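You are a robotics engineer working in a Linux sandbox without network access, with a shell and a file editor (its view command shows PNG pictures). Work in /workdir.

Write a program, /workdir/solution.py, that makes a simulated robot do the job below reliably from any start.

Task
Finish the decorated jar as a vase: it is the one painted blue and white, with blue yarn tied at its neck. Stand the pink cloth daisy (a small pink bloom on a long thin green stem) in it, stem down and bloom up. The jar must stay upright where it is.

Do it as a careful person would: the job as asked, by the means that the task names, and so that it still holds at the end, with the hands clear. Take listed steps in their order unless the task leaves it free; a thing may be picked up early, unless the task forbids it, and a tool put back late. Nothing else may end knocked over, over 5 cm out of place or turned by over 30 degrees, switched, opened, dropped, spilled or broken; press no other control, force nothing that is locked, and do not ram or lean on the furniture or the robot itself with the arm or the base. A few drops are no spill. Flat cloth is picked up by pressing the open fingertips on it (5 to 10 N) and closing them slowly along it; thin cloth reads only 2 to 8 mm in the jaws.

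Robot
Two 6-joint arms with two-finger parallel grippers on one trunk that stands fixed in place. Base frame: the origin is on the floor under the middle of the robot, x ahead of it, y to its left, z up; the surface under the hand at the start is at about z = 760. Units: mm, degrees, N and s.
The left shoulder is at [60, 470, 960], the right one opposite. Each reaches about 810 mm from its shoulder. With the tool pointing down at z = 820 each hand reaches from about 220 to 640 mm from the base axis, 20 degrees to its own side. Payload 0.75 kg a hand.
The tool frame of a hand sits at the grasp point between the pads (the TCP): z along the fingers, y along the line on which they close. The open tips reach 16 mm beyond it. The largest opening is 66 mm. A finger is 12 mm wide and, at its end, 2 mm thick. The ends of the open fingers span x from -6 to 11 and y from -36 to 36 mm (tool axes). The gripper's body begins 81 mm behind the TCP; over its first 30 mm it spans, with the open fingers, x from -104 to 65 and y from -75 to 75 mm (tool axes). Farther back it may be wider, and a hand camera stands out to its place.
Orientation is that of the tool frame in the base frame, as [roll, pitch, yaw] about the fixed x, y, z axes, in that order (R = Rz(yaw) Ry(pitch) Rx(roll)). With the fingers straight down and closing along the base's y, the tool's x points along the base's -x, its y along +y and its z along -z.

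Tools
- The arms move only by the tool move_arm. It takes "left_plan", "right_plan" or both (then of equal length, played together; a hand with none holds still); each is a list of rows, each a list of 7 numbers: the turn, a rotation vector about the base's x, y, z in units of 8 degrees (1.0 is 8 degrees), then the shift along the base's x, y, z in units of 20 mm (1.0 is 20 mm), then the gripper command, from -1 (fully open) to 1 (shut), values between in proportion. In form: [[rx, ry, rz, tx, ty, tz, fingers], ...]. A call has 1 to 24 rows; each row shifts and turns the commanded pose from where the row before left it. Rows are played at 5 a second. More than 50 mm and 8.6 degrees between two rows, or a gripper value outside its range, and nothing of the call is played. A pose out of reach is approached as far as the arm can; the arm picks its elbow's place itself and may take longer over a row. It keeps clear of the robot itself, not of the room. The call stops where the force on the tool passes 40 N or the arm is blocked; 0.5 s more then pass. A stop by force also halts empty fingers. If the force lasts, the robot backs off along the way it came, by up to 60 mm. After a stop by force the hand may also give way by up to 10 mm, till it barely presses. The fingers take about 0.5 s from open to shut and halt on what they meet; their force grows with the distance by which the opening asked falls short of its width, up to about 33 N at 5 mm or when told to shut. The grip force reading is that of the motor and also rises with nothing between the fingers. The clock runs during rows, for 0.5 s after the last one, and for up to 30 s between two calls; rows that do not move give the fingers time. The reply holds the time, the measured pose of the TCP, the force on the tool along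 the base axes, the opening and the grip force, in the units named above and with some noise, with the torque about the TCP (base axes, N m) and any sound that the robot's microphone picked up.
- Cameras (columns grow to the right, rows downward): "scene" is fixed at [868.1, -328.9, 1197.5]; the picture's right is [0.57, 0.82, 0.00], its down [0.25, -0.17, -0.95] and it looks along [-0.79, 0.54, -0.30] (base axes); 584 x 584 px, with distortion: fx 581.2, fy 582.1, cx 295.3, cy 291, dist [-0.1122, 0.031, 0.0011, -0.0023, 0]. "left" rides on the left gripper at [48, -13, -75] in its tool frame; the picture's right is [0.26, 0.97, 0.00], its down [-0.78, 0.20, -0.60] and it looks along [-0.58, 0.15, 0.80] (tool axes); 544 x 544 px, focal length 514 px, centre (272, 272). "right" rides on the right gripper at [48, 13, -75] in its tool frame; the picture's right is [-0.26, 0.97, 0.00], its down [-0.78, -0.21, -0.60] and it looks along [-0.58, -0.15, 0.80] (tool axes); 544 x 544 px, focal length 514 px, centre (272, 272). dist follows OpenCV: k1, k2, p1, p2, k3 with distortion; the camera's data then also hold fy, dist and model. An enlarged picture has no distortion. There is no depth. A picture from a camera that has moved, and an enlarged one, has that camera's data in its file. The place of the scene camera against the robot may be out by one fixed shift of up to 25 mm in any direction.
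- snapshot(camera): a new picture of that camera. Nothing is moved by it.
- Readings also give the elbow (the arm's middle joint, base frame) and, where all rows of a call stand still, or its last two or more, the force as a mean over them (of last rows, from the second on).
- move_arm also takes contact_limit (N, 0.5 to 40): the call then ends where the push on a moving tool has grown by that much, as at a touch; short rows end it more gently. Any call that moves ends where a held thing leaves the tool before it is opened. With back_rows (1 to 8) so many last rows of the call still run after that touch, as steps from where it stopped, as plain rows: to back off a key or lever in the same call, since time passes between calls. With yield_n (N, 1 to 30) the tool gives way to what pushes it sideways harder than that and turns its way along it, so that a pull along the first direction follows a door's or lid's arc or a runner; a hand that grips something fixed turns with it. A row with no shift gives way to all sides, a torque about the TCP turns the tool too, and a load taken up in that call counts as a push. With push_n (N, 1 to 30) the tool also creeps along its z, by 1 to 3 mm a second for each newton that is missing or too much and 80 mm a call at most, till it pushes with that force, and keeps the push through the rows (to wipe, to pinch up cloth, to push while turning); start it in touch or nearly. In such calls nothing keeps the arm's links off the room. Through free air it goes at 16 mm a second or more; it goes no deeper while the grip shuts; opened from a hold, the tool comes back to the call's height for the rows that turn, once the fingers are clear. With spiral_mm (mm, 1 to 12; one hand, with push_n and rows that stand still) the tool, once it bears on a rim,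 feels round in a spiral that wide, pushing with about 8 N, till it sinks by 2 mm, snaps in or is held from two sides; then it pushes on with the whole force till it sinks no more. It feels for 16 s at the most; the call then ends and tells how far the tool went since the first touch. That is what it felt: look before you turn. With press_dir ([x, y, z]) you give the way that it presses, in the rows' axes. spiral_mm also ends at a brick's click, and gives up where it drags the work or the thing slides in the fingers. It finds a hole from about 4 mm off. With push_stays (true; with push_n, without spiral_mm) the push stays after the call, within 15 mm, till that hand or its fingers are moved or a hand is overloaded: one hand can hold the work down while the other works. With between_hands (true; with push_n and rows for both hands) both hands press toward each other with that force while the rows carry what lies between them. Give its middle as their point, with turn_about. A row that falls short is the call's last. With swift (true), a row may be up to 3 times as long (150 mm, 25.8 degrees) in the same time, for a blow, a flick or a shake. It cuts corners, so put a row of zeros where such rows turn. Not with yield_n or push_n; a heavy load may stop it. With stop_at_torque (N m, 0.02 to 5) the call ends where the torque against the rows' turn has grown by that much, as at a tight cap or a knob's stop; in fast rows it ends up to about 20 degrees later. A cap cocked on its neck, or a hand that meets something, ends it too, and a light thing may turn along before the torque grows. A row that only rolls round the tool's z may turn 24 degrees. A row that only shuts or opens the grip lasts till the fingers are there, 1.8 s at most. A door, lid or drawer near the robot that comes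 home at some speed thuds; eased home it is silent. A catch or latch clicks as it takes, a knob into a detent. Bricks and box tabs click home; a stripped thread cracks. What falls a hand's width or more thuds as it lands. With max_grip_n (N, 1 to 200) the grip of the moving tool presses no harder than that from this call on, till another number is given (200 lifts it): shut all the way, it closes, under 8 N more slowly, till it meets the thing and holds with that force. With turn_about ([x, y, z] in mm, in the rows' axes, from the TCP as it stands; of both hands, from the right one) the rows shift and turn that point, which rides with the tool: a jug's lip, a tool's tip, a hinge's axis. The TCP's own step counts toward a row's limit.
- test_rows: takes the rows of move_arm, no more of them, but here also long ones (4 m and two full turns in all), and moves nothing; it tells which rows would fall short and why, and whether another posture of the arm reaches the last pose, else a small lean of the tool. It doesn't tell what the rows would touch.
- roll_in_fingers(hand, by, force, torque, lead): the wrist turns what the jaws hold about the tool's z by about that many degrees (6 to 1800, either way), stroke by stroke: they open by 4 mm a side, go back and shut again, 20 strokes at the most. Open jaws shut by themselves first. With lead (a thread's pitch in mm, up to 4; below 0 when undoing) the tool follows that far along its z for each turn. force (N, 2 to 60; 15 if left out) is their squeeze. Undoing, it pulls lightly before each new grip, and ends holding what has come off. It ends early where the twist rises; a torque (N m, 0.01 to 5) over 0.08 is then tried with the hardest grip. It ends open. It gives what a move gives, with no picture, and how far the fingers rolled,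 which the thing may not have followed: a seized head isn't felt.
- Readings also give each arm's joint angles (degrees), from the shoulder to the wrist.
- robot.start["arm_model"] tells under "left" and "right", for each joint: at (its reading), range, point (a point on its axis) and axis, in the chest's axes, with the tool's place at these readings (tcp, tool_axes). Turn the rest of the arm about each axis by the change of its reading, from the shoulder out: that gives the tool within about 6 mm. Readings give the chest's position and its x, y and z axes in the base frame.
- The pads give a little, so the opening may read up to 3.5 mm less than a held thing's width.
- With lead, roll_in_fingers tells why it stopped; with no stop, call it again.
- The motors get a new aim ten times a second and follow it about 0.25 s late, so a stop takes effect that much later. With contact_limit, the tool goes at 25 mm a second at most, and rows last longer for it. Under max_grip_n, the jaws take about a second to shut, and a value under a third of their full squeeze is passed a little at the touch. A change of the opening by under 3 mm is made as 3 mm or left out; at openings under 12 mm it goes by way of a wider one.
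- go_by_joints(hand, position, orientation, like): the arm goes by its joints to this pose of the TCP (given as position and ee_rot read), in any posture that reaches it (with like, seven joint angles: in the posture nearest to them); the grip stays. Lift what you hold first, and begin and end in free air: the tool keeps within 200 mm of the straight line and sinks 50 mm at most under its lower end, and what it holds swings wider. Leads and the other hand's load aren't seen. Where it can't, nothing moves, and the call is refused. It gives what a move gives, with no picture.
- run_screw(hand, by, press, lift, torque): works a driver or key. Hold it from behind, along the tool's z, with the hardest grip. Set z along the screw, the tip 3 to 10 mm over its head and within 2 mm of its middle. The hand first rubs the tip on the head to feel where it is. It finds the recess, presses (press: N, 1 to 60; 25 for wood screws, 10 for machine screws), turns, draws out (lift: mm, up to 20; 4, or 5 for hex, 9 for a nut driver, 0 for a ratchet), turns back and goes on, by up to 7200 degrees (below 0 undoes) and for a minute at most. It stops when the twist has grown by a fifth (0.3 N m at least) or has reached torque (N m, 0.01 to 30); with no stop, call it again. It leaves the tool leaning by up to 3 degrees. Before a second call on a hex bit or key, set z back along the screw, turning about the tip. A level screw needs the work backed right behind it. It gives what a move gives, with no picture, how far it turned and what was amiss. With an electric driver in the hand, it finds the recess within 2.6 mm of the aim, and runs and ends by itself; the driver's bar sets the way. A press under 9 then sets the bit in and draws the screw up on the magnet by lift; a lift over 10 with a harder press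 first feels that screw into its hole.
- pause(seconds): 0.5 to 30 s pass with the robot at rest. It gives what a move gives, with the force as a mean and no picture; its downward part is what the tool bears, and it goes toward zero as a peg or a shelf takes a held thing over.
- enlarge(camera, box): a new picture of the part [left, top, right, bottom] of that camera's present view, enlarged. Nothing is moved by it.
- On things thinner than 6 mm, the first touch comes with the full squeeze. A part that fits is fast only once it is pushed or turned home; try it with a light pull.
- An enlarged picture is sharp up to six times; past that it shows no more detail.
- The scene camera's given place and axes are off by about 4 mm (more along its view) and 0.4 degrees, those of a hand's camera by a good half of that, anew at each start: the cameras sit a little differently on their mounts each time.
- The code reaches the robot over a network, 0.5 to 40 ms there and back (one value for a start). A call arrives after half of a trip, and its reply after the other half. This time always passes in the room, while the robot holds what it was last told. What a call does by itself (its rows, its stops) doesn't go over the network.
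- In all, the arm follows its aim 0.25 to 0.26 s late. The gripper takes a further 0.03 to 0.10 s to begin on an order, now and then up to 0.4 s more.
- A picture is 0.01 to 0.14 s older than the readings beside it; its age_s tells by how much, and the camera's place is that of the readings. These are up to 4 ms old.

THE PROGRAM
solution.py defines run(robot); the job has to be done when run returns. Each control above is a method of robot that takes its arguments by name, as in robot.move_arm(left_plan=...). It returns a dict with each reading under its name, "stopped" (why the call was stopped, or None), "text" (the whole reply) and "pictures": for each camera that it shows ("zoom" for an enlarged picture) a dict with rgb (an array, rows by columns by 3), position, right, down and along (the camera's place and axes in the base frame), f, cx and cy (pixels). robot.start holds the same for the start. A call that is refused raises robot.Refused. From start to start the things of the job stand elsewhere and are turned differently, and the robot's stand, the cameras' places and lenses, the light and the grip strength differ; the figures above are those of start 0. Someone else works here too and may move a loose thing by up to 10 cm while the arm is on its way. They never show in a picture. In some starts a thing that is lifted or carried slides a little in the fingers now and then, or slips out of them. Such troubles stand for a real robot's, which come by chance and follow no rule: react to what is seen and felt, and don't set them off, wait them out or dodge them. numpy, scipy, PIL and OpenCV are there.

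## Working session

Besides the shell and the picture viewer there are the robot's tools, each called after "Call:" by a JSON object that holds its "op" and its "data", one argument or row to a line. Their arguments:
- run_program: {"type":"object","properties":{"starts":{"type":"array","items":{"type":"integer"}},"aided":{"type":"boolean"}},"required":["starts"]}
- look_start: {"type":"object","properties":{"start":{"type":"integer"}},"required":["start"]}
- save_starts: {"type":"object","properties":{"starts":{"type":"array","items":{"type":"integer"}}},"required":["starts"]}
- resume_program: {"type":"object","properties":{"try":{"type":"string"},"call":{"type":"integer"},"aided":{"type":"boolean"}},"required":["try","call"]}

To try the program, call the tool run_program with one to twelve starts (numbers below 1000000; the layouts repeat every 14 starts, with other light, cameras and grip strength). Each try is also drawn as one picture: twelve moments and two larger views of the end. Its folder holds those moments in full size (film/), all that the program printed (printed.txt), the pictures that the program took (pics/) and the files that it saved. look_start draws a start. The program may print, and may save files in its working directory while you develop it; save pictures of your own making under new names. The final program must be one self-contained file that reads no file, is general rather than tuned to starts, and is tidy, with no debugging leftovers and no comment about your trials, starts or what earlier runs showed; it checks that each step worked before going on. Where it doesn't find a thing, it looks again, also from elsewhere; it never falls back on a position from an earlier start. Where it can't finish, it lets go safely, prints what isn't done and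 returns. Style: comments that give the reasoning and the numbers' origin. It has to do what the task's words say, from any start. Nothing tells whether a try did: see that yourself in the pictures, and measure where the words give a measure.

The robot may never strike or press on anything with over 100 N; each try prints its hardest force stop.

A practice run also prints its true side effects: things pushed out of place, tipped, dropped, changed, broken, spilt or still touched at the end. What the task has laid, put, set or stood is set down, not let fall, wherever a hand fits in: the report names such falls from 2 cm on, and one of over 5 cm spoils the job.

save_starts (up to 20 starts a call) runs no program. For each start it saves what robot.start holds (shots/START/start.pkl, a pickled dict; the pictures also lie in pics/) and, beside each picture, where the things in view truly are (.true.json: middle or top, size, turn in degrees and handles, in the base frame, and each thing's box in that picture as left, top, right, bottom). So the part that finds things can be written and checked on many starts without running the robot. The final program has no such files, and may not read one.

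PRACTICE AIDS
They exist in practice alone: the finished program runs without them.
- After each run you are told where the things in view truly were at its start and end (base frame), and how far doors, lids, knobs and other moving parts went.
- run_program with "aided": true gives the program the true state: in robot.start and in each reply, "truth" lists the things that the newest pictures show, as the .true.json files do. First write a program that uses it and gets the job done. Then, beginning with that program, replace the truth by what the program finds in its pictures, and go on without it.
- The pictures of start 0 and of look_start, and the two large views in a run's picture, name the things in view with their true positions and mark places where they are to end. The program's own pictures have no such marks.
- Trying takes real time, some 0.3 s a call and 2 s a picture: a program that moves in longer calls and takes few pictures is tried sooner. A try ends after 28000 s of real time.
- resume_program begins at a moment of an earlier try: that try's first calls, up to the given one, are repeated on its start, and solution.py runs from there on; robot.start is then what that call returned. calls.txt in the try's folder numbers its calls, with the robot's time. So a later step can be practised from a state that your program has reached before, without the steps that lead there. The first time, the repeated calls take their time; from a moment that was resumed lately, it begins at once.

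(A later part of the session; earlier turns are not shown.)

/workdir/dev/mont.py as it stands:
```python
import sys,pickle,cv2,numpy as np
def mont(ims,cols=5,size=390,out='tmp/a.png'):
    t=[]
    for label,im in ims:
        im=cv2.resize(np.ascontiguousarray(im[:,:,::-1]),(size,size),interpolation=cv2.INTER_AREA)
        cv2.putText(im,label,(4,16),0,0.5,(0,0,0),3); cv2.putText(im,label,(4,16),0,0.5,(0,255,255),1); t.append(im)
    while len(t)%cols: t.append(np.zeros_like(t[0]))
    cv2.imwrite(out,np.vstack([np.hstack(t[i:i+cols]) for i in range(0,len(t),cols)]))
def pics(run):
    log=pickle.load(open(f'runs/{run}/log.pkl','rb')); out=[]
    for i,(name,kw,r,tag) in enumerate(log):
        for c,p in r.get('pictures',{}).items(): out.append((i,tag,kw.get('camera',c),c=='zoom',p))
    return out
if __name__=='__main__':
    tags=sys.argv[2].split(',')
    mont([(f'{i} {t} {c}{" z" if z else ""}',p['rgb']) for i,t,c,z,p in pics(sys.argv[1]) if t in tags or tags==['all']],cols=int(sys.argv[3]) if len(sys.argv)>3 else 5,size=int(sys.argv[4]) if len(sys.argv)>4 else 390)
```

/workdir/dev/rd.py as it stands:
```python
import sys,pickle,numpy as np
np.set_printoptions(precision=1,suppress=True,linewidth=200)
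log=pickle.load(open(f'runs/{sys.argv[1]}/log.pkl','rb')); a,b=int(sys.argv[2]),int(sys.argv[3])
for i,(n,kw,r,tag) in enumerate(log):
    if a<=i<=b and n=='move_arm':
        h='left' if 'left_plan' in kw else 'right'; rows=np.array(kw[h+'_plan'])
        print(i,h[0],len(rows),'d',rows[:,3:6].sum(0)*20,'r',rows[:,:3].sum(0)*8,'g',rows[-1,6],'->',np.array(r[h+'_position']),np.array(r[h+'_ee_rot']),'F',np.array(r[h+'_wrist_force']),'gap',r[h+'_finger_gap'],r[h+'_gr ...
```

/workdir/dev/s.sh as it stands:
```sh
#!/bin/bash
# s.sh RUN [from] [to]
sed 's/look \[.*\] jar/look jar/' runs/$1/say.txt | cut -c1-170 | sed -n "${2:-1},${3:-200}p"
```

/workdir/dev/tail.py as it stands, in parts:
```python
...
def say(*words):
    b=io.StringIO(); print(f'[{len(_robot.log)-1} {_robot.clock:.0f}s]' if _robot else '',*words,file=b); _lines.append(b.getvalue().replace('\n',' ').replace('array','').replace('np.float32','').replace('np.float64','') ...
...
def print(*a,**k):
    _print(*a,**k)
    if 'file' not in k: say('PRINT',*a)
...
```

View /workdir/runs/022_start13/film.png

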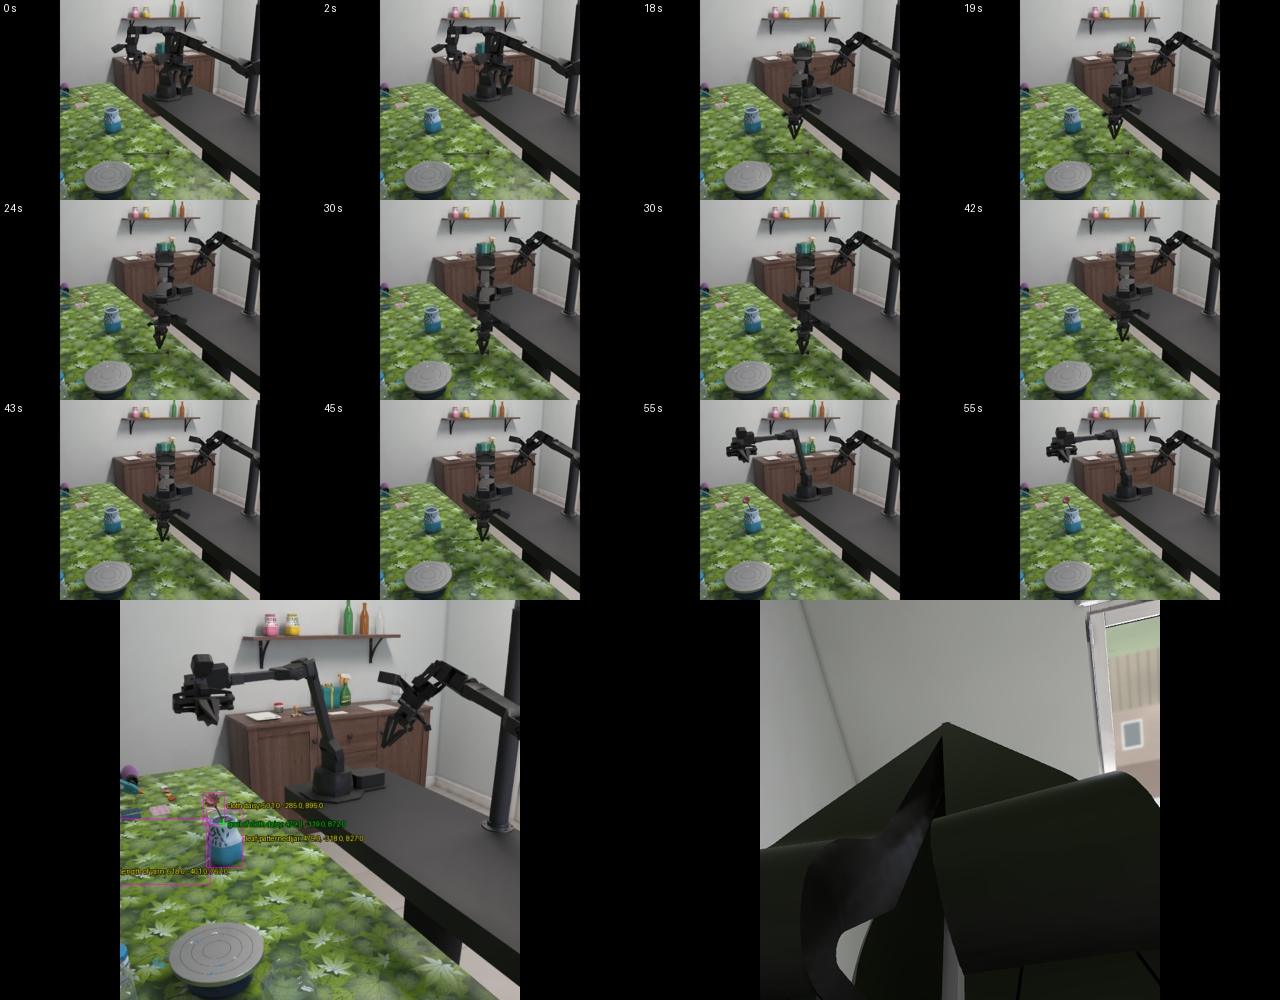

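```bash
cd /workdir && dev/s.sh 022_start13 25 80; echo; dev/s.sh 022_start6 1 400 | grep -v 'traces\|bloom \|look jar\|settle' | sed -n 12,120p
```

```text
[29 30s]     traces ['s'] [('s', 171, 189)] spread 0 
[29 30s]     bloom 0.67 slid -0.9 
[29 30s]   lying moved [ 0.2  0.3 -0.2] height [17.2  0.8] 
[30 31s]     settle left [ 0.9 -0.4  1.2] calls 1 
[31 33s] fingers 0.4 gap 20.0 at [357.7  33.6 798.3] 
[35 37s]     settle left [0.5 1.9 3.2] calls 4 
[36 40s] fingers 1.0 gap 0.0 at [358.6  31.6 780.9] 
[41 43s] look jar [ 475.8 -320.6  760. ] 
[41 43s]     bloom 0.0 slid 0.0 
[42 43s] holds True gap 0.0 calls 1 
[45 45s] look jar [ 479.2 -320.1  760. ] 
[47 52s] fingers 0.4 gap 19.4 at [ 491.6 -262.5 1158.1] 
[48 54s] fingers 1.0 gap 0.0 at [ 491.2 -262.6 1158.5] 
[48 54s] PRINT Trouble: hook: left the tool 
[48 54s] holds False gap 0.0 calls 0 
[48 54s] PRINT Trouble: the daisy has left the fingers 
[53 55s] look jar [ 478.7 -319.7  760. ] 
[53 55s]     traces ['s', 'l'] [('l', 55, 60), ('s', 39, 60)] spread 69 
[53 55s]     stands_in True [ 47.3  89.8 217.4] 
[53 55s] stands True 
[53 55s] PRINT The daisy stands in the jar. 

[43 44s] fingers 0.4 gap 19.4 at [ 611.4  108.7 1076.5] 
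[44 46s] fingers 1.0 gap 0.0 at [ 611.3  107.6 1078.3] 
[44 46s] PRINT Trouble: hook: left the tool 
[44 46s] holds False gap 0.0 calls 0 
[44 46s] PRINT Trouble: the daisy has left the fingers 
[51 58s] aim left True [   5.6   36.    46.3   43.3  103.5 -102.2] 
[57 63s] aim right True [ 61.7 -19.8  91.7  -7.9  93.7  13.6] 
[62 64s]     stands_in False [333.1 182.6  22.5] 
[63 70s] aim left True [ 73.2  -9.   98.  -16.8  69.3  20.1] 
[68 71s]     stands_in False [331.4 178.9  22.6] 
[68 71s] stands False 
[72 73s] spot None 
[73 77s] aim right True [ 28.   22.5  56.7   7.9  93.2 -53.9] 
[78 78s]    resting right 156 [[792.2 105.  779.8]  [578.3  91.4 762. ]] 
[79 78s]    resting right 0 [[706.7 584.7 778. ]  [688.3 798.2 760.2]] 
[79 78s] spot [[792.2 105.  779.8]  [578.3  91.4 762. ]] 
[79 78s] plan (477, 'left', (170, -1, -30, -10), None) cpu 0.1 
[80 85s] park right 
[87 89s]   lying moved [-12.4  -1.9  -0.3] height [5.4 1.1] 
[93 95s]   lying moved [-5.4 -0.6 -0.3] height [5.2 0.5] 
[99 100s]   lying moved [ 1.5  1.2 -0.5] height [ 4.7 -0.4] 
[101 104s] fingers 0.4 gap 20.3 at [611.3  94.1 796. ] 
[111 115s] fingers 1.0 gap 1.7 at [611.6  94.8 778.5] 
[116 119s] holds True gap 1.7 calls 0 
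[119 120s] plan (420, 'left', (135, -1, -15, -10), None) cpu 0.1 
[119 120s] plan (172, 'left', (32, 1, -15, -10), 330) cpu 0.2 
[123 125s] holds True gap 1.7 calls 0 
[127 133s] fingers -0.3 gap 43.2 at [437.7  48.6 787.3] 
[128 135s] PUT DOWN 
[133 136s]    resting scene 75 [[610.1  22.  779.8]  [396.9  43.1 762. ]] 
[133 136s]    resting left 118 [[608.7  21.6 779.3]  [395.8  45.3 761.5]] 
[134 136s]    resting right -3 [[ 597.4 -646.2  780. ]  [ 632.4 -857.5  762.2]] 
[134 136s] spot [[608.7  21.6 779.3]  [395.8  45.3 761.5]] 
[134 136s] plan (399, 'left', (32, -1, -30, -10), None) cpu 0.1 
[135 139s] park right 
[142 142s]   lying moved [1.8 0.7 0.1] height [16.8  1.9] 
[148 149s] PRINT Trouble: the daisy is no longer where it was seen 
[154 153s]    resting scene 83 [[539.1  -2.6 779.9]  [332.7 -59.9 762.1]] 
[155 153s]    resting right -3 [[ 590.8 -645.1  780.1]  [ 625.3 -856.5  762.3]] 
[155 153s] spot [[539.1  -2.6 779.9]  [332.7 -59.9 762.1]] 
[155 153s] plan (454, 'right', (170, -1, -30, -10), None) cpu 0.2 
[157 161s] park left 
[164 167s]   lying moved [0.9 0.3 0.2] height [6.  2.2] 
[171 174s]   lying moved [ 0.2 -0.3 -0.1] height [5.9 1.9] 
[176 177s]   lying moved [-0.  -0.  -0.3] height [5.7 2. ] 
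[178 181s] fingers 0.4 gap 20.0 at [371.6 -46.1 797.3] 
[190 194s] fingers 1.0 gap 1.7 at [368.8 -43.8 778.1] 
[196 198s] holds True gap 1.4 calls 0 
[199 200s] plan (106, 'left', (32, -1, -5, -10), 330) cpu 0.3 
[203 203s] holds True gap 1.4 calls 0 
[207 211s] fingers -0.3 gap 42.6 at [371.4  48.3 784.5] 
[208 214s] PUT DOWN 
[213 214s]    resting scene 85 [[544.9  87.5 779.9]  [333.9  50.3 762.1]] 
[214 214s]    resting left 0 [[676.6 585.  779.5]  [890.  604.3 761.7]] 
[214 214s]    resting right 121 [[541.3  83.  778.8]  [330.   47.6 761. ]] 
[214 214s] spot [[541.3  83.  778.8]  [330.   47.6 761. ]] 
[214 214s] plan (81, 'left', (32, -1, 5, -10), 330) cpu 0.4 
[215 220s] aim right True [ 92.7  10.8  70.1 -31.2  99.9  77.2] 
[222 226s]   lying moved [3.5 1.3 1.4] height [17.5  1. ] 
[228 232s]   lying moved [ 0.9 -0.4  1.8] height [19.3  1.2] 
[233 235s]   lying moved [ 0.3 -0.1  0.9] height [20.2  1.1] 
[235 240s] fingers 0.4 gap 19.7 at [520.7  81.7 800.4] 
[240 246s] fingers 1.0 gap 1.4 at [520.1  81.7 783.8] 
[245 250s] holds True gap 1.4 calls 0 
[249 257s] holds True gap 1.4 calls 0 
[253 258s]   held tip [ -7.5 -10.  189.5] moved [[ -7.8   6.7  -5.4]  [-19.6  -2.5  -5.1]] tilt 3.1 swing 4 rimgap 32 
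[257 263s] holds True gap 1.4 calls 0 
[262 264s]   held tip [  0.1   2.  165.2] moved [[ 0.5  1.2 -1.7]  [-0.1  1.7 -1.7]] tilt 0.4 swing 4 rimgap 32 
[264 268s] holds True gap 1.4 calls 0 
[269 269s]   held tip [ -0.1   4.2 106.5] moved [[ 2.2  0.7 -2.1]  [-1.3  3.1 -2.1]] tilt 1.1 swing 5 rimgap 30 
[270 272s] holds True gap 1.4 calls 0 
[275 273s]   held tip [-2.   3.9 53.1] moved [[ 1.9  3.3 -1.8]  [-2.2  3.3 -1.8]] tilt 1.2 swing 6 rimgap 29 
[278 278s] fingers -1.0 gap 65.8 at [ 472.4 -112.   964.7] 
[285 285s]     stands_in True [ 48.7 -36.7 198.3] 
[285 285s] stands True 
[285 285s] PRINT The daisy stands in the jar. 
```

```bash
cd /workdir && python - <<'E'
import glob,re,numpy as np
v=[]
for f in sorted(glob.glob('runs/0[12][0-9]*/say.txt')):
    if f<'runs/014': continue
    for l in open(f):
        if 'stands_in True' in l:
            x=np.array(re.findall(r'-?\d+\.?\d*',l.split('True')[1]),float); v.append((np.hypot(*x[:2]),x[2],f.split('/')[1]))
v.sort(); print(len(v)); print([(round(a),round(b)) for a,b,c in v[:6]]); print([(round(a),round(b),c) for a,b,c in v[-8:]])
z=np.array([b for a,b,c in v]); print(np.percentile(z,[0,5,50,95,100]))
E
grep -o '^\[[0-9]* [0-9]*s\]\|jar \[.*\]' runs/022_start6/say.txt | paste -sd' ' | grep -o '\[[0-9]* [0-9]*s\] jar \[[^]]*\]' | awk '{printf "%s  ", $0; if (NR%3==0) print ""}'
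```

```text
91
[(43, 200), (48, 205), (48, 202), (48, 204), (48, 202), (50, 202)]
[(61, 198, '022_start6'), (61, 198, '015_start70'), (62, 199, '022_start1'), (62, 198, '022_start8'), (63, 198, '022_start3'), (63, 198, '022_start4'), (72, 226, '014_start100'), (101, 217, '022_start13')]
[196.8 198.3 202.1 204.6 226.4]
[4 2s] jar [456.6 -82.  760. ]  [13 12s] jar [458.6 -82.5 760. ]  [19 17s] jar [463.  -82.4 760. ]  
[24 20s] jar [462.8 -82.7 760. ]  [38 36s] jar [463.6 -82.5 760. ]  [41 38s] jar [456.6 -81.7 760. ]  
[49 47s] jar [453.6 -83.2 760. ]  [56 58s] jar [456.9 -79.3 760. ]  [62 64s] jar [451.6 -83.3 760. ]  
[68 71s] jar [453.2 -79.6 760. ]  [72 73s] jar [454.8 -81.1 760. ]  [77 78s] jar [453.7 -81.2 760. ]  
[87 89s] jar [455.8 -81.6 760. ]  [93 95s] jar [456.  -81.2 760. ]  [99 100s] jar [455.9 -81.1 760. ]  
[116 119s] jar [456.  -81.2 760. ]  [119 120s] jar [455.8 -80.9 760. ]  [123 125s] jar [456.  -81.4 760. ]  
[132 136s] jar [456.1 -81.4 760. ]  [142 142s] jar [456.1 -82.  760. ]  [148 149s] jar [455.7 -81.7 760. ]  
[153 153s] jar [456.1 -81.3 760. ]  [164 167s] jar [456.2 -80.1 760. ]  [171 174s] jar [458.4 -76.9 760. ]  
[176 177s] jar [455.8 -80.7 760. ]  [196 198s] jar [460.2 -96.1 760. ]  [199 200s] jar [ 464.6 -103.6  760. ]  
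[203 203s] jar [462.9 -97.2 760. ]  [212 214s] jar [462.9 -98.2 760. ]  [222 226s] jar [460.7 -97.2 760. ]  
[228 232s] jar [462.7 -99.7 760. ]  [233 235s] jar [461.8 -98.3 760. ]  [245 250s] jar [ 462.6 -100.3  760. ]  
[248 252s] jar [460.6 -97.5 760. ]  [253 258s] jar [460.8 -97.7 760. ]  [262 264s] jar [460.7 -97.8 760. ]  
[269 269s] jar [460.4 -97.6 760. ]  [275 273s] jar [460.7 -97.4 760. ]  [285 285s] jar [459.8 -97.6 760. ]  
```

View /workdir/runs/022_start6/film.png

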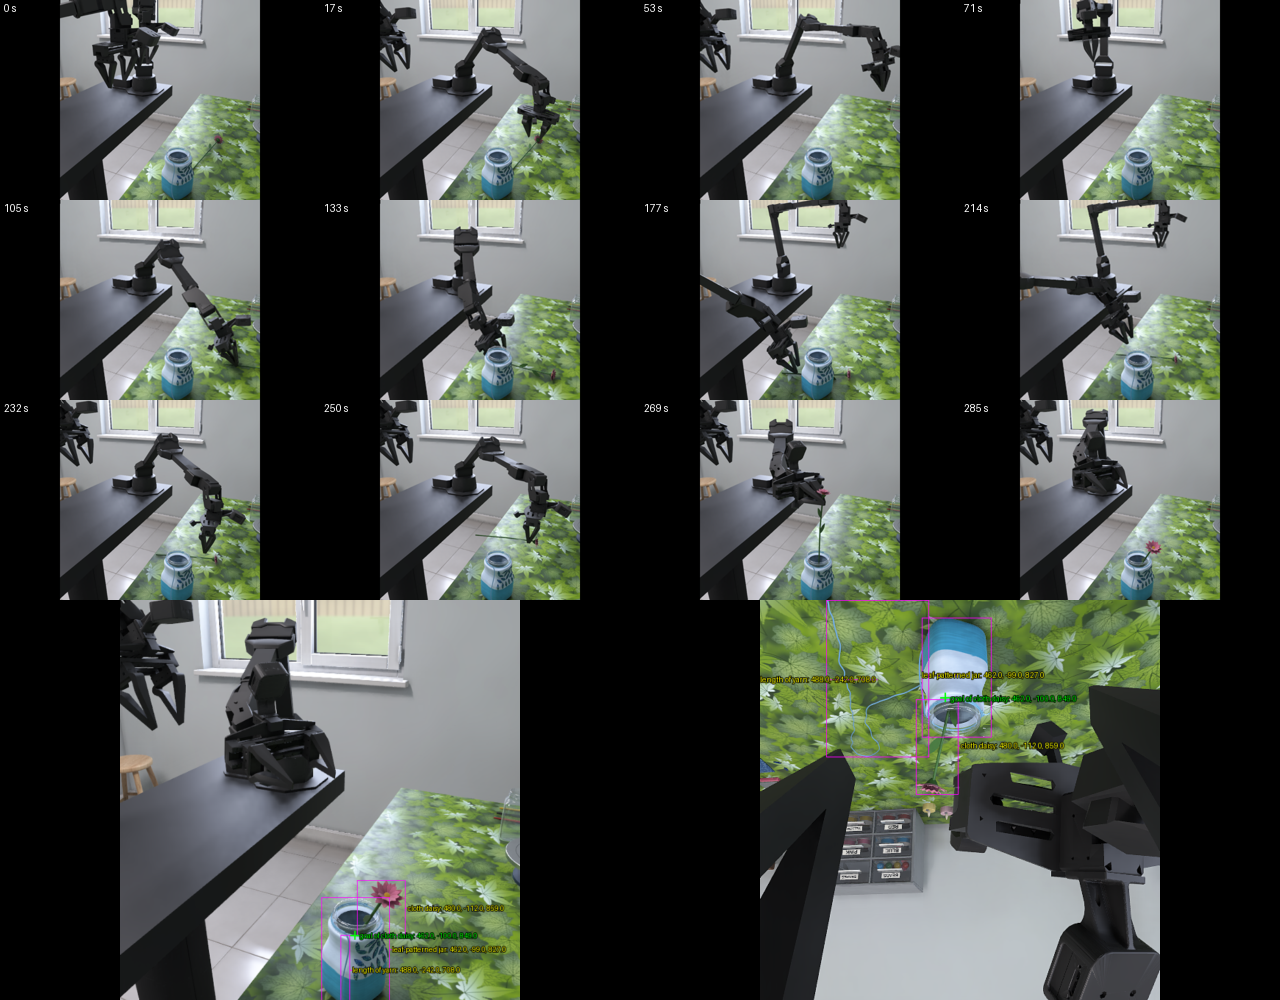

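View /workdir/runs/014_start100/film.png

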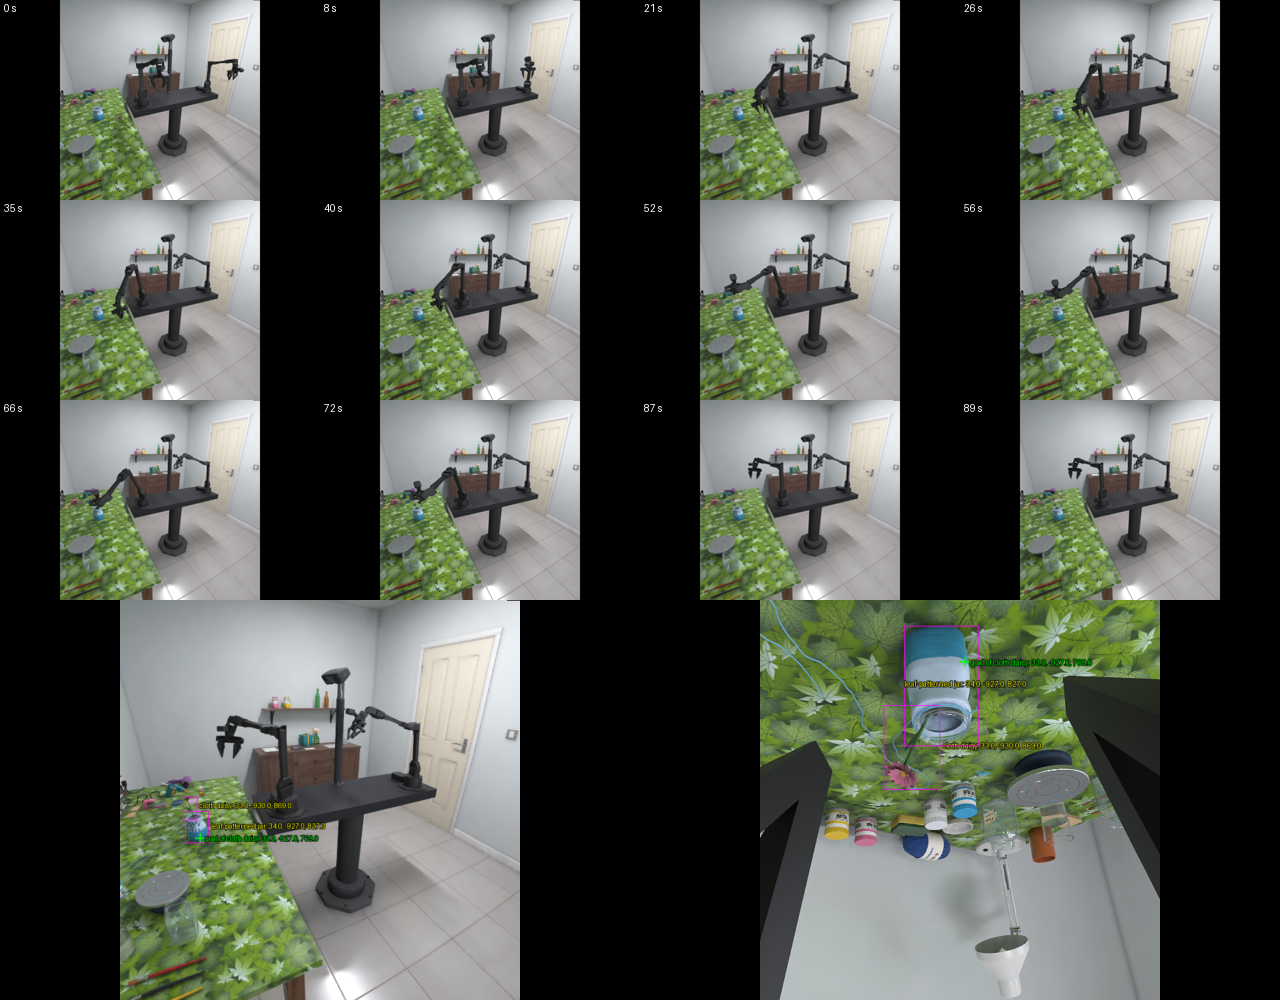

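```bash
cd /workdir && tail -22 runs/014_start100/say.txt | cut -c1-260; ls runs/014_start100/pics | tail -12
```

```text
[59 55s] holds True gap 0.0 calls 1 
[64 56s] look [('s', 519, ([ 0.8, -0.3, -0.2,  4.1,  2. , -3.8])), ('l', 170, ([-1.2, -3.4, -3.4, -2.6, -6.5,  3.1]))] jar [  22.2 -927.7  760. ] 
[64 56s]     traces ['s', 'l'] [('l', 117, 144), ('s', 78, 144)] spread 88 
[64 56s]     bloom 0.52 slid 1.1 
[64 56s]   held tip [ -2.2  -1.1 112.5] moved [[ 0.8  0.4  1.1]  [-0.9 -1.9  1.2]] tilt 1.0 swing 2 rimgap 37 
[65 59s]     settle left [-0.7  0.4 -0.6] calls 1 
[66 59s] holds True gap 0.0 calls 1 
[71 60s] look [('s', 519, ([ 0.8, -0.3, -0.2,  4.1,  2. , -3.8])), ('l', 170, ([-1.2, -3.4, -3.4, -2.6, -6.5,  3.1]))] jar [  21.7 -929.8  760. ] 
[71 60s]     traces ['s', 'l'] [('l', 56, 89)] spread 0 
[71 60s]     bloom 0.48 slid -0.5 
[71 60s]   held tip [ 0.6  3.2 55.2] moved [[ 0.4  0.  -0.5]  [-0.4 -0.  -0.5]] tilt 0.3 swing 2 rimgap 37 
[74 66s] fingers -1.0 gap 66.0 at [  16.4 -932.   945.5] 
[81 72s] look [('s', 519, ([ 0.8, -0.3, -0.2,  4.1,  2. , -3.8])), ('l', 170, ([-1.2, -3.4, -3.4, -2.6, -6.5,  3.1]))] jar [  21.9 -930.   760. ] 
[81 72s]     stands_in False [ -43.5 -133.   178.1] 
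[84 87s] aim right True [-148.6    1.8   81.6   27.1  103.2 -111.5] 
[89 88s] look [('s', 682, ([ 0.8, -0.3, -0.1,  4.4,  1. , -2.5])), ('r', 163, ([ 1.8, -2.7, -0.7, 11. ,  7.1,  6.8]))] jar [  21.6 -929.5  760. ] 
[89 88s]     stands_in False [ 190.  -507.6   51.1] 
[89 88s]     stands_in False [ 192.5 -511.6   72.2] 
[89 88s]     traces ['l', 's', 'r'] [('l', 60, 60)] spread 0 
[89 88s]     stands_in True [-48.7  52.5 226.4] 
[89 88s] stands True 
[89 88s] PRINT The daisy stands in the jar. 
088_zoom.json
088_zoom.png
089_zoom.json
089_zoom.png
096_scene.json
096_scene.png
097_right.json
097_right.png
098_zoom.json
098_zoom.png
099_zoom.json
099_zoom.png
```

```bash
cd /workdir && dev/s.sh 022_start8 1 400 | grep -v 'look jar\|settle' | sed -n 28,140p
```

```text
[42 39s] PRINT Trouble: hook: left the tool 
[42 39s] holds False gap 0.2 calls 0 
[42 39s] PRINT Trouble: the daisy has left the fingers 
[48 46s] aim left True [ 42.6 -16.4 100.7   8.4  67.1 -26.5] 
[54 53s] aim right True [ 15.5  20.8  41.2  15.7 113.9 -75.8] 
[60 59s] aim left True [ 75.5  16.7  48.1 -15.9 104.9  34.6] 
[65 60s] stands False 
[70 62s]     bloom 0.58 slid 1.3 
[70 62s]    resting left 155 [[668.1 143.3 779.6]  [460.5  90.3 761.8]] 
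[71 62s]     bloom 0.57 slid 5.3 
[71 62s]    resting right 99 [[670.5 146.5 779.9]  [463.7  90.5 762.1]] 
[71 62s] spot [[668.1 143.3 779.6]  [460.5  90.3 761.8]] 
[71 62s] plan (394, 'left', (32, -1, -30, -10), None) cpu 0.1 
[72 68s] park right 
[79 74s]     traces ['l'] [('l', 91, 97)] spread 0 
[79 74s]     traces ['s', 'r'] [('s', 96, 170)] spread 0 
[79 74s]     bloom 0.78 slid 4.8 
[79 74s]   lying moved [-6.5 -0.6  1.2] height [18.2  0.4] 
[86 82s]     traces ['l'] [('l', 58, 58)] spread 0 
[86 82s]     traces ['s'] [('s', 80, 179)] spread 0 
[86 82s]     bloom 0.74 slid 5.2 
[86 82s]   lying moved [-0.6 -0.1  0.5] height [18.7 -2.3] 
[92 86s]     traces ['l'] [('l', 44, 44)] spread 0 
[92 86s]     traces ['s'] [] spread 0 
[92 86s]     bloom 0.75 slid -1.2 
[92 86s]   lying moved [-1.3 -0.1 -0.1] height [18.6 -2.5] 
[95 91s] fingers 0.4 gap 19.7 at [628.3 142.8 797. ] 
[100 97s] fingers 1.0 gap 1.8 at [627.5 144.9 778.7] 
[105 101s]     bloom 0.0 slid 0.0 
[105 101s] holds True gap 1.8 calls 0 
[108 102s] plan (103, 'left', (32, -1, -15, 0), 340) cpu 0.3 
[112 106s] holds True gap 1.8 calls 0 
[118 116s] fingers -0.3 gap 43.4 at [571.9 106.7 790.8] 
[119 118s] PUT DOWN 
[124 119s]     bloom 0.65 slid 2.9 
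[124 119s]    resting scene 64 [[609.7  91.7 779.7]  [396.3 111.1 761.9]] 
[124 119s]     bloom 0.32 slid 14.5 
[124 119s]    resting left 12 [[ 619.1  111.9  780.7]  [ 648.8 -100.3  762.9]] 
[125 119s]     bloom 0.39 slid -2.7 
[125 119s]    resting right -10 [[ 619.1 -661.   779.3]  [ 571.9 -870.   761.5]] 
[126 119s]     bloom 0.42 slid 5.9 
[126 119s]    resting right 3 [[ 616.7 -738.   780. ]  [ 642.9 -950.6  762.2]] 
[126 119s] spot [[609.7  91.7 779.7]  [396.3 111.1 761.9]] 
[126 119s] plan (112, 'left', (32, -1, -15, -10), 340) cpu 0.3 
[127 126s] aim right True [ 93.7   8.1  77.5 -32.   94.9  73.2] 
[134 129s]     traces ['l'] [('l', 71, 73)] spread 0 
[134 129s]     traces ['s', 'r'] [('r', 166, 170), ('s', 92, 189)] spread 75 
[134 129s]     bloom 0.78 slid 3.0 
[134 129s]   lying moved [-1.1  2.6  1.2] height [18.3  2.3] 
[140 136s]     traces ['l'] [('l', 49, 53)] spread 0 
[140 136s]     traces ['s'] [('s', 91, 189)] spread 0 
[140 136s]     bloom 0.79 slid 3.1 
[140 136s]   lying moved [ 0.7 -0.   0.3] height [18.7  1.3] 
[145 139s]     traces ['l'] [('l', 39, 44)] spread 0 
[145 139s]     traces ['s'] [('s', 55, 189)] spread 0 
[145 139s]     bloom 0.62 slid 7.7 
[145 139s]   lying moved [1.4 0.1 1.3] height [20.   1.5] 
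[147 143s] fingers 0.4 gap 20.3 at [581.9 102.  803.7] 
[152 149s] fingers 1.0 gap 0.2 at [579.5 103.4 782.8] 
[157 153s]     bloom 0.0 slid 0.0 
[158 153s] holds True gap 0.0 calls 1 
[164 161s] holds True gap 0.0 calls 1 
[168 162s]     traces ['s', 'r'] [('s', 138, 160)] spread 0 
[170 170s] aim right True [  -4.7   33.2   55.2   39.7  101.9 -113.2] 
[174 171s]     traces [] [] spread 0 
[175 173s] aim right True [  -4.9   33.3   56.2   40.   100.2 -115.4] 
[179 174s]     traces [] [] spread 0 
[179 174s] PRINT Trouble: the held stem and the jar were not seen from two sides 
[180 174s] holds True gap 0.0 calls 1 
[186 189s] holds True gap 0.0 calls 1 
[190 190s]     traces ['s'] [('s', 100, 160)] spread 0 
[192 198s] aim right True [ 74.3  20.2  41.4 -16.4 114.4  47. ] 
[196 199s]     traces ['r'] [('r', 132, 160)] spread 0 
[196 199s]     bloom 0.58 slid -9.0 
[196 199s]   held tip [ -8.2   4.3 194.6] moved [[-17.7 -11.6 -10.8]  [ -4.3   5.  -10.1]] tilt 4.8 swing 6 rimgap 7 
[198 201s] holds True gap 0.0 calls 1 
[203 202s]     traces ['s', 'r'] [('r', 151, 160), ('s', 92, 160)] spread 59 
[203 202s]     bloom 0.61 slid -2.5 
[203 202s]   held tip [ -1.3  -0.3 156.5] moved [[-1.6  0.6 -2.5]  [-0.3 -1.  -2.5]] tilt 0.3 swing 6 rimgap 7 
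[206 206s] holds True gap 0.0 calls 1 
[211 207s]     traces ['s', 'r'] [('r', 138, 142), ('s', 68, 142)] spread 60 
[211 207s]     bloom 0.7 slid 0.2 
[211 207s]   held tip [ -2.6   2.5 109.3] moved [[-1.4 -2.5  0.1]  [-1.6  1.7  0.2]] tilt 1.3 swing 7 rimgap 6 
[213 210s] holds True gap 0.0 calls 1 
[218 211s]     traces ['s', 'r'] [('r', 80, 87)] spread 0 
[218 211s]     bloom 0.61 slid 0.2 
[218 211s]   held tip [-1.1 -1.  54.4] moved [[-0.1  3.2  0.1]  [ 0.1 -2.1  0.2]] tilt 0.9 swing 6 rimgap 8 
[221 216s] fingers -1.0 gap 65.9 at [512.3 -48.2 962.7] 
[228 223s]     traces ['s', 'r'] [('r', 60, 60), ('s', 44, 60)] spread 89 
[228 223s]     stands_in True [ 13.7 -60.2 198.3] 
[228 223s] stands True 
[228 223s] PRINT The daisy stands in the jar. 
```

```bash
cd /workdir && dev/s.sh 022_start1 1 400 | grep -v 'look jar\|settle' | sed -n 28,100p
```

```text
[38 29s]     traces ['s'] [('s', 92, 189)] spread 0 
[38 29s]     bloom 0.84 slid 22.5 
[38 29s]   lying moved [-1.4  0.3 -0. ] height [16.   2.4] 
[40 33s] fingers 0.4 gap 20.0 at [493.  130.8 794.8] 
[45 43s] fingers 1.0 gap 0.5 at [490.3 132.8 776.5] 
[50 46s]     bloom 0.0 slid 0.0 
[51 46s] holds True gap 0.5 calls 1 
[56 54s] fingers 0.4 gap 20.3 at [ 523.4  -75.7 1151.2] 
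[57 57s] fingers 1.0 gap 1.0 at [ 523.2  -76.  1151.3] 
[57 57s] PRINT Trouble: hook: left the tool 
[57 57s] holds True gap 1.0 calls 0 
[61 62s] holds True gap 1.0 calls 0 
[65 63s]     traces ['s', 'r'] [] spread 0 
[66 68s] aim right True [ -3.1   8.2  76.9  29.6  91.8 -94.2] 
[70 69s]     traces ['r'] [] spread 0 
[72 78s] aim right True [ 94.8  34.   54.3 -41.1 105.   86.8] 
[76 79s]     traces ['r'] [] spread 0 
[76 79s] PRINT Trouble: the held stem and the jar were not seen from two sides 
[76 79s] holds True gap 1.0 calls 0 
[80 82s] holds True gap 1.0 calls 0 
[85 83s]     traces ['s', 'r'] [] spread 0 
[87 91s] aim right True [ -2.5   8.1  75.7  28.6  92.  -93.4] 
[91 92s]     traces ['r'] [] spread 0 
[92 98s] aim right True [44.4 -7.8 82.2 -2.9 91.3 -4.6] 
[97 99s]     traces ['r'] [] spread 0 
[97 99s] PRINT Trouble: the held stem and the jar were not seen from two sides 
[97 99s] holds True gap 1.0 calls 0 
[100 102s] plan (76, 'left', (32, -1, -5, 0), 330) cpu 0.5 
[105 110s] holds True gap 1.0 calls 0 
[109 118s] fingers -0.3 gap 42.9 at [480.6  66.3 789.5] 
[110 120s] PUT DOWN 
[114 121s]     bloom 0.19 slid 11.6 
[114 121s]    resting scene 0 [[ 472.5 -187.2  780.5]  [ 686.7 -189.9  762.7]] 
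[114 121s]     bloom 0.6 slid 3.8 
[114 121s]    resting right 38 [[ 486.1 -188.4  779.8]  [ 553.1 -391.9  762. ]] 
[114 121s] spot None 
[115 126s] aim left True [ 51.9  13.2  69.4   2.9 102.3  12.1] 
[119 127s]     bloom 0.19 slid 11.4 
[119 127s]    resting scene 0 [[ 472.9 -187.8  780.4]  [ 687.2 -190.5  762.6]] 
[119 127s]     bloom 0.6 slid 4.3 
[119 127s]    resting right 34 [[ 485.8 -187.8  779.9]  [ 553.2 -391.2  762.1]] 
[119 127s] spot None 
[120 131s] aim right True [ 42.4  27.1  51.8   2.2 109.8   2.1] 
[124 132s]     bloom 0.19 slid 10.4 
[124 132s]    resting scene 0 [[ 473.9 -187.6  780.4]  [ 688.1 -190.2  762.6]] 
[124 132s]     bloom 0.69 slid 3.9 
[124 132s]    resting right 76 [[ 486.1 -187.9  779.8]  [ 552.2 -391.7  762. ]] 
[124 132s] spot [[ 486.1 -187.9  779.8]  [ 552.2 -391.7  762. ]] 
[124 132s] plan (45, 'right', (32, -1, 5, -10), 80) cpu 0.4 
[125 137s] aim left True [ 93.9  32.8  38.9 -35.3 103.6  61.3] 
[132 142s]     traces ['r'] [('r', 42, 63)] spread 0 
[132 142s]     traces ['s', 'l'] [('l', 147, 189)] spread 0 
[132 142s]     bloom 0.86 slid 12.4 
[132 142s]   lying moved [-0.8 -0.7  2.1] height [19.3  1.5] 
[132 142s]     yarn under 
[140 150s]     traces ['r'] [('r', 29, 53)] spread 0 
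[140 150s]     traces ['s'] [] spread 0 
[140 150s]     bloom 0.54 slid -0.8 
[140 150s]   lying moved [-0.1 -0.8 -0.1] height [19.2  1.4] 
[140 150s]     yarn under 
[146 153s]     traces ['r'] [('r', 32, 44)] spread 0 
[146 153s]     traces ['s'] [] spread 0 
[146 153s]     bloom 0.52 slid 0.7 
[146 153s]   lying moved [-0.5  0.6  0.1] height [19.3  1.5] 
[146 153s]     yarn under 
[148 157s] fingers 0.4 gap 20.0 at [ 494.8 -219.6  801.6] 
[151 161s] fingers 1.0 gap 0.0 at [ 492.5 -220.8  783.3] 
[156 165s]     bloom 0.0 slid 0.0 
[157 165s] holds True gap 0.0 calls 1 
[163 173s] holds True gap 0.0 calls 1 
[168 174s]     traces ['s', 'l'] [('l', 135, 160), ('s', 135, 160)] spread 53 
[168 174s]     bloom 0.52 slid 1.0 
[168 174s]   held tip [ -5.    4.5 208.4] moved [[ 1.8  0.2  0.9]  [-8.7 -0.5  1.2]] tilt 3.5 swing 3 rimgap 33 
```

```bash
cd /workdir && cat dev/m2.py; sed -n '/^\[174 /p;/^\[168 /p' runs/022_start8/say.txt | cut -c1-250; python dev/m2.py 022_start8 165 175 4 400; cp tmp/a.png tmp/b.png; python dev/m2.py 022_start1 56 77 4 400; python dev/rd.py 022_start1 54 62
```

```text
import sys; sys.path.insert(0,'/workdir/dev')
from mont import *
a,b=int(sys.argv[2]),int(sys.argv[3])
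mont([(f'{i} {t} {c}{" z" if z else ""}',p['rgb']) for i,t,c,z,p in pics(sys.argv[1]) if a<=i<=b],cols=int(sys.argv[4]) if len(sys.argv)>4 else 5,size=int(sys.argv[5]) if len(sys.argv)>5 else 360)
[168 162s] look [('s', 1183, ([ -0. ,  -0.1,   0.5,   5.2,   3.8, -12.3])), ('r', 263, ([ 2.1, -3.6, -1. , -0.2,  7.3,  5.6]))] jar [490.7 -49.9 760. ] 
[168 162s]     traces ['s', 'r'] [('s', 138, 160)] spread 0 
[174 171s] look [('s', 1183, ([ -0. ,  -0.1,   0.5,   5.2,   3.8, -12.3])), ('r', 0, ([ 2.1, -3.6, -1. , -0.2,  7.3,  5.6]))] jar [491.5 -48.5 760. ] 
[174 171s]     traces [] [] spread 0 
55 l 19 d [  24.9 -204.4  280.9] r [-79.7 -19.7  -2.7] g 1.0 -> [ 522.9  -74.9 1150.3] [163.5  79.5  89.9] F [-20.2  18.1  -5.3] gap 0.2 0.5 
56 l 6 d [0. 0. 0.] r [0. 0. 0.] g 0.4 -> [ 523.4  -75.7 1151.2] [163.9  79.8  90.4] F [-15.6  12.3  -2.5] gap 20.3 0.1 
57 l 6 d [0. 0. 0.] r [0. 0. 0.] g 1.0 -> [ 523.2  -76.  1151.3] [163.3  79.8  89.8] F [-7.3  7.  -0.1] gap 1.0 0.0 
61 l 16 d [  6.2  -5.4 -10.5] r [-0.9 -6.1 43.9] g 1.0 -> [ 529.   -80.1 1147.3] [173.4  85.8 144.1] F [ 2.9 -5.   5.7] gap 1.0 0.0 
```

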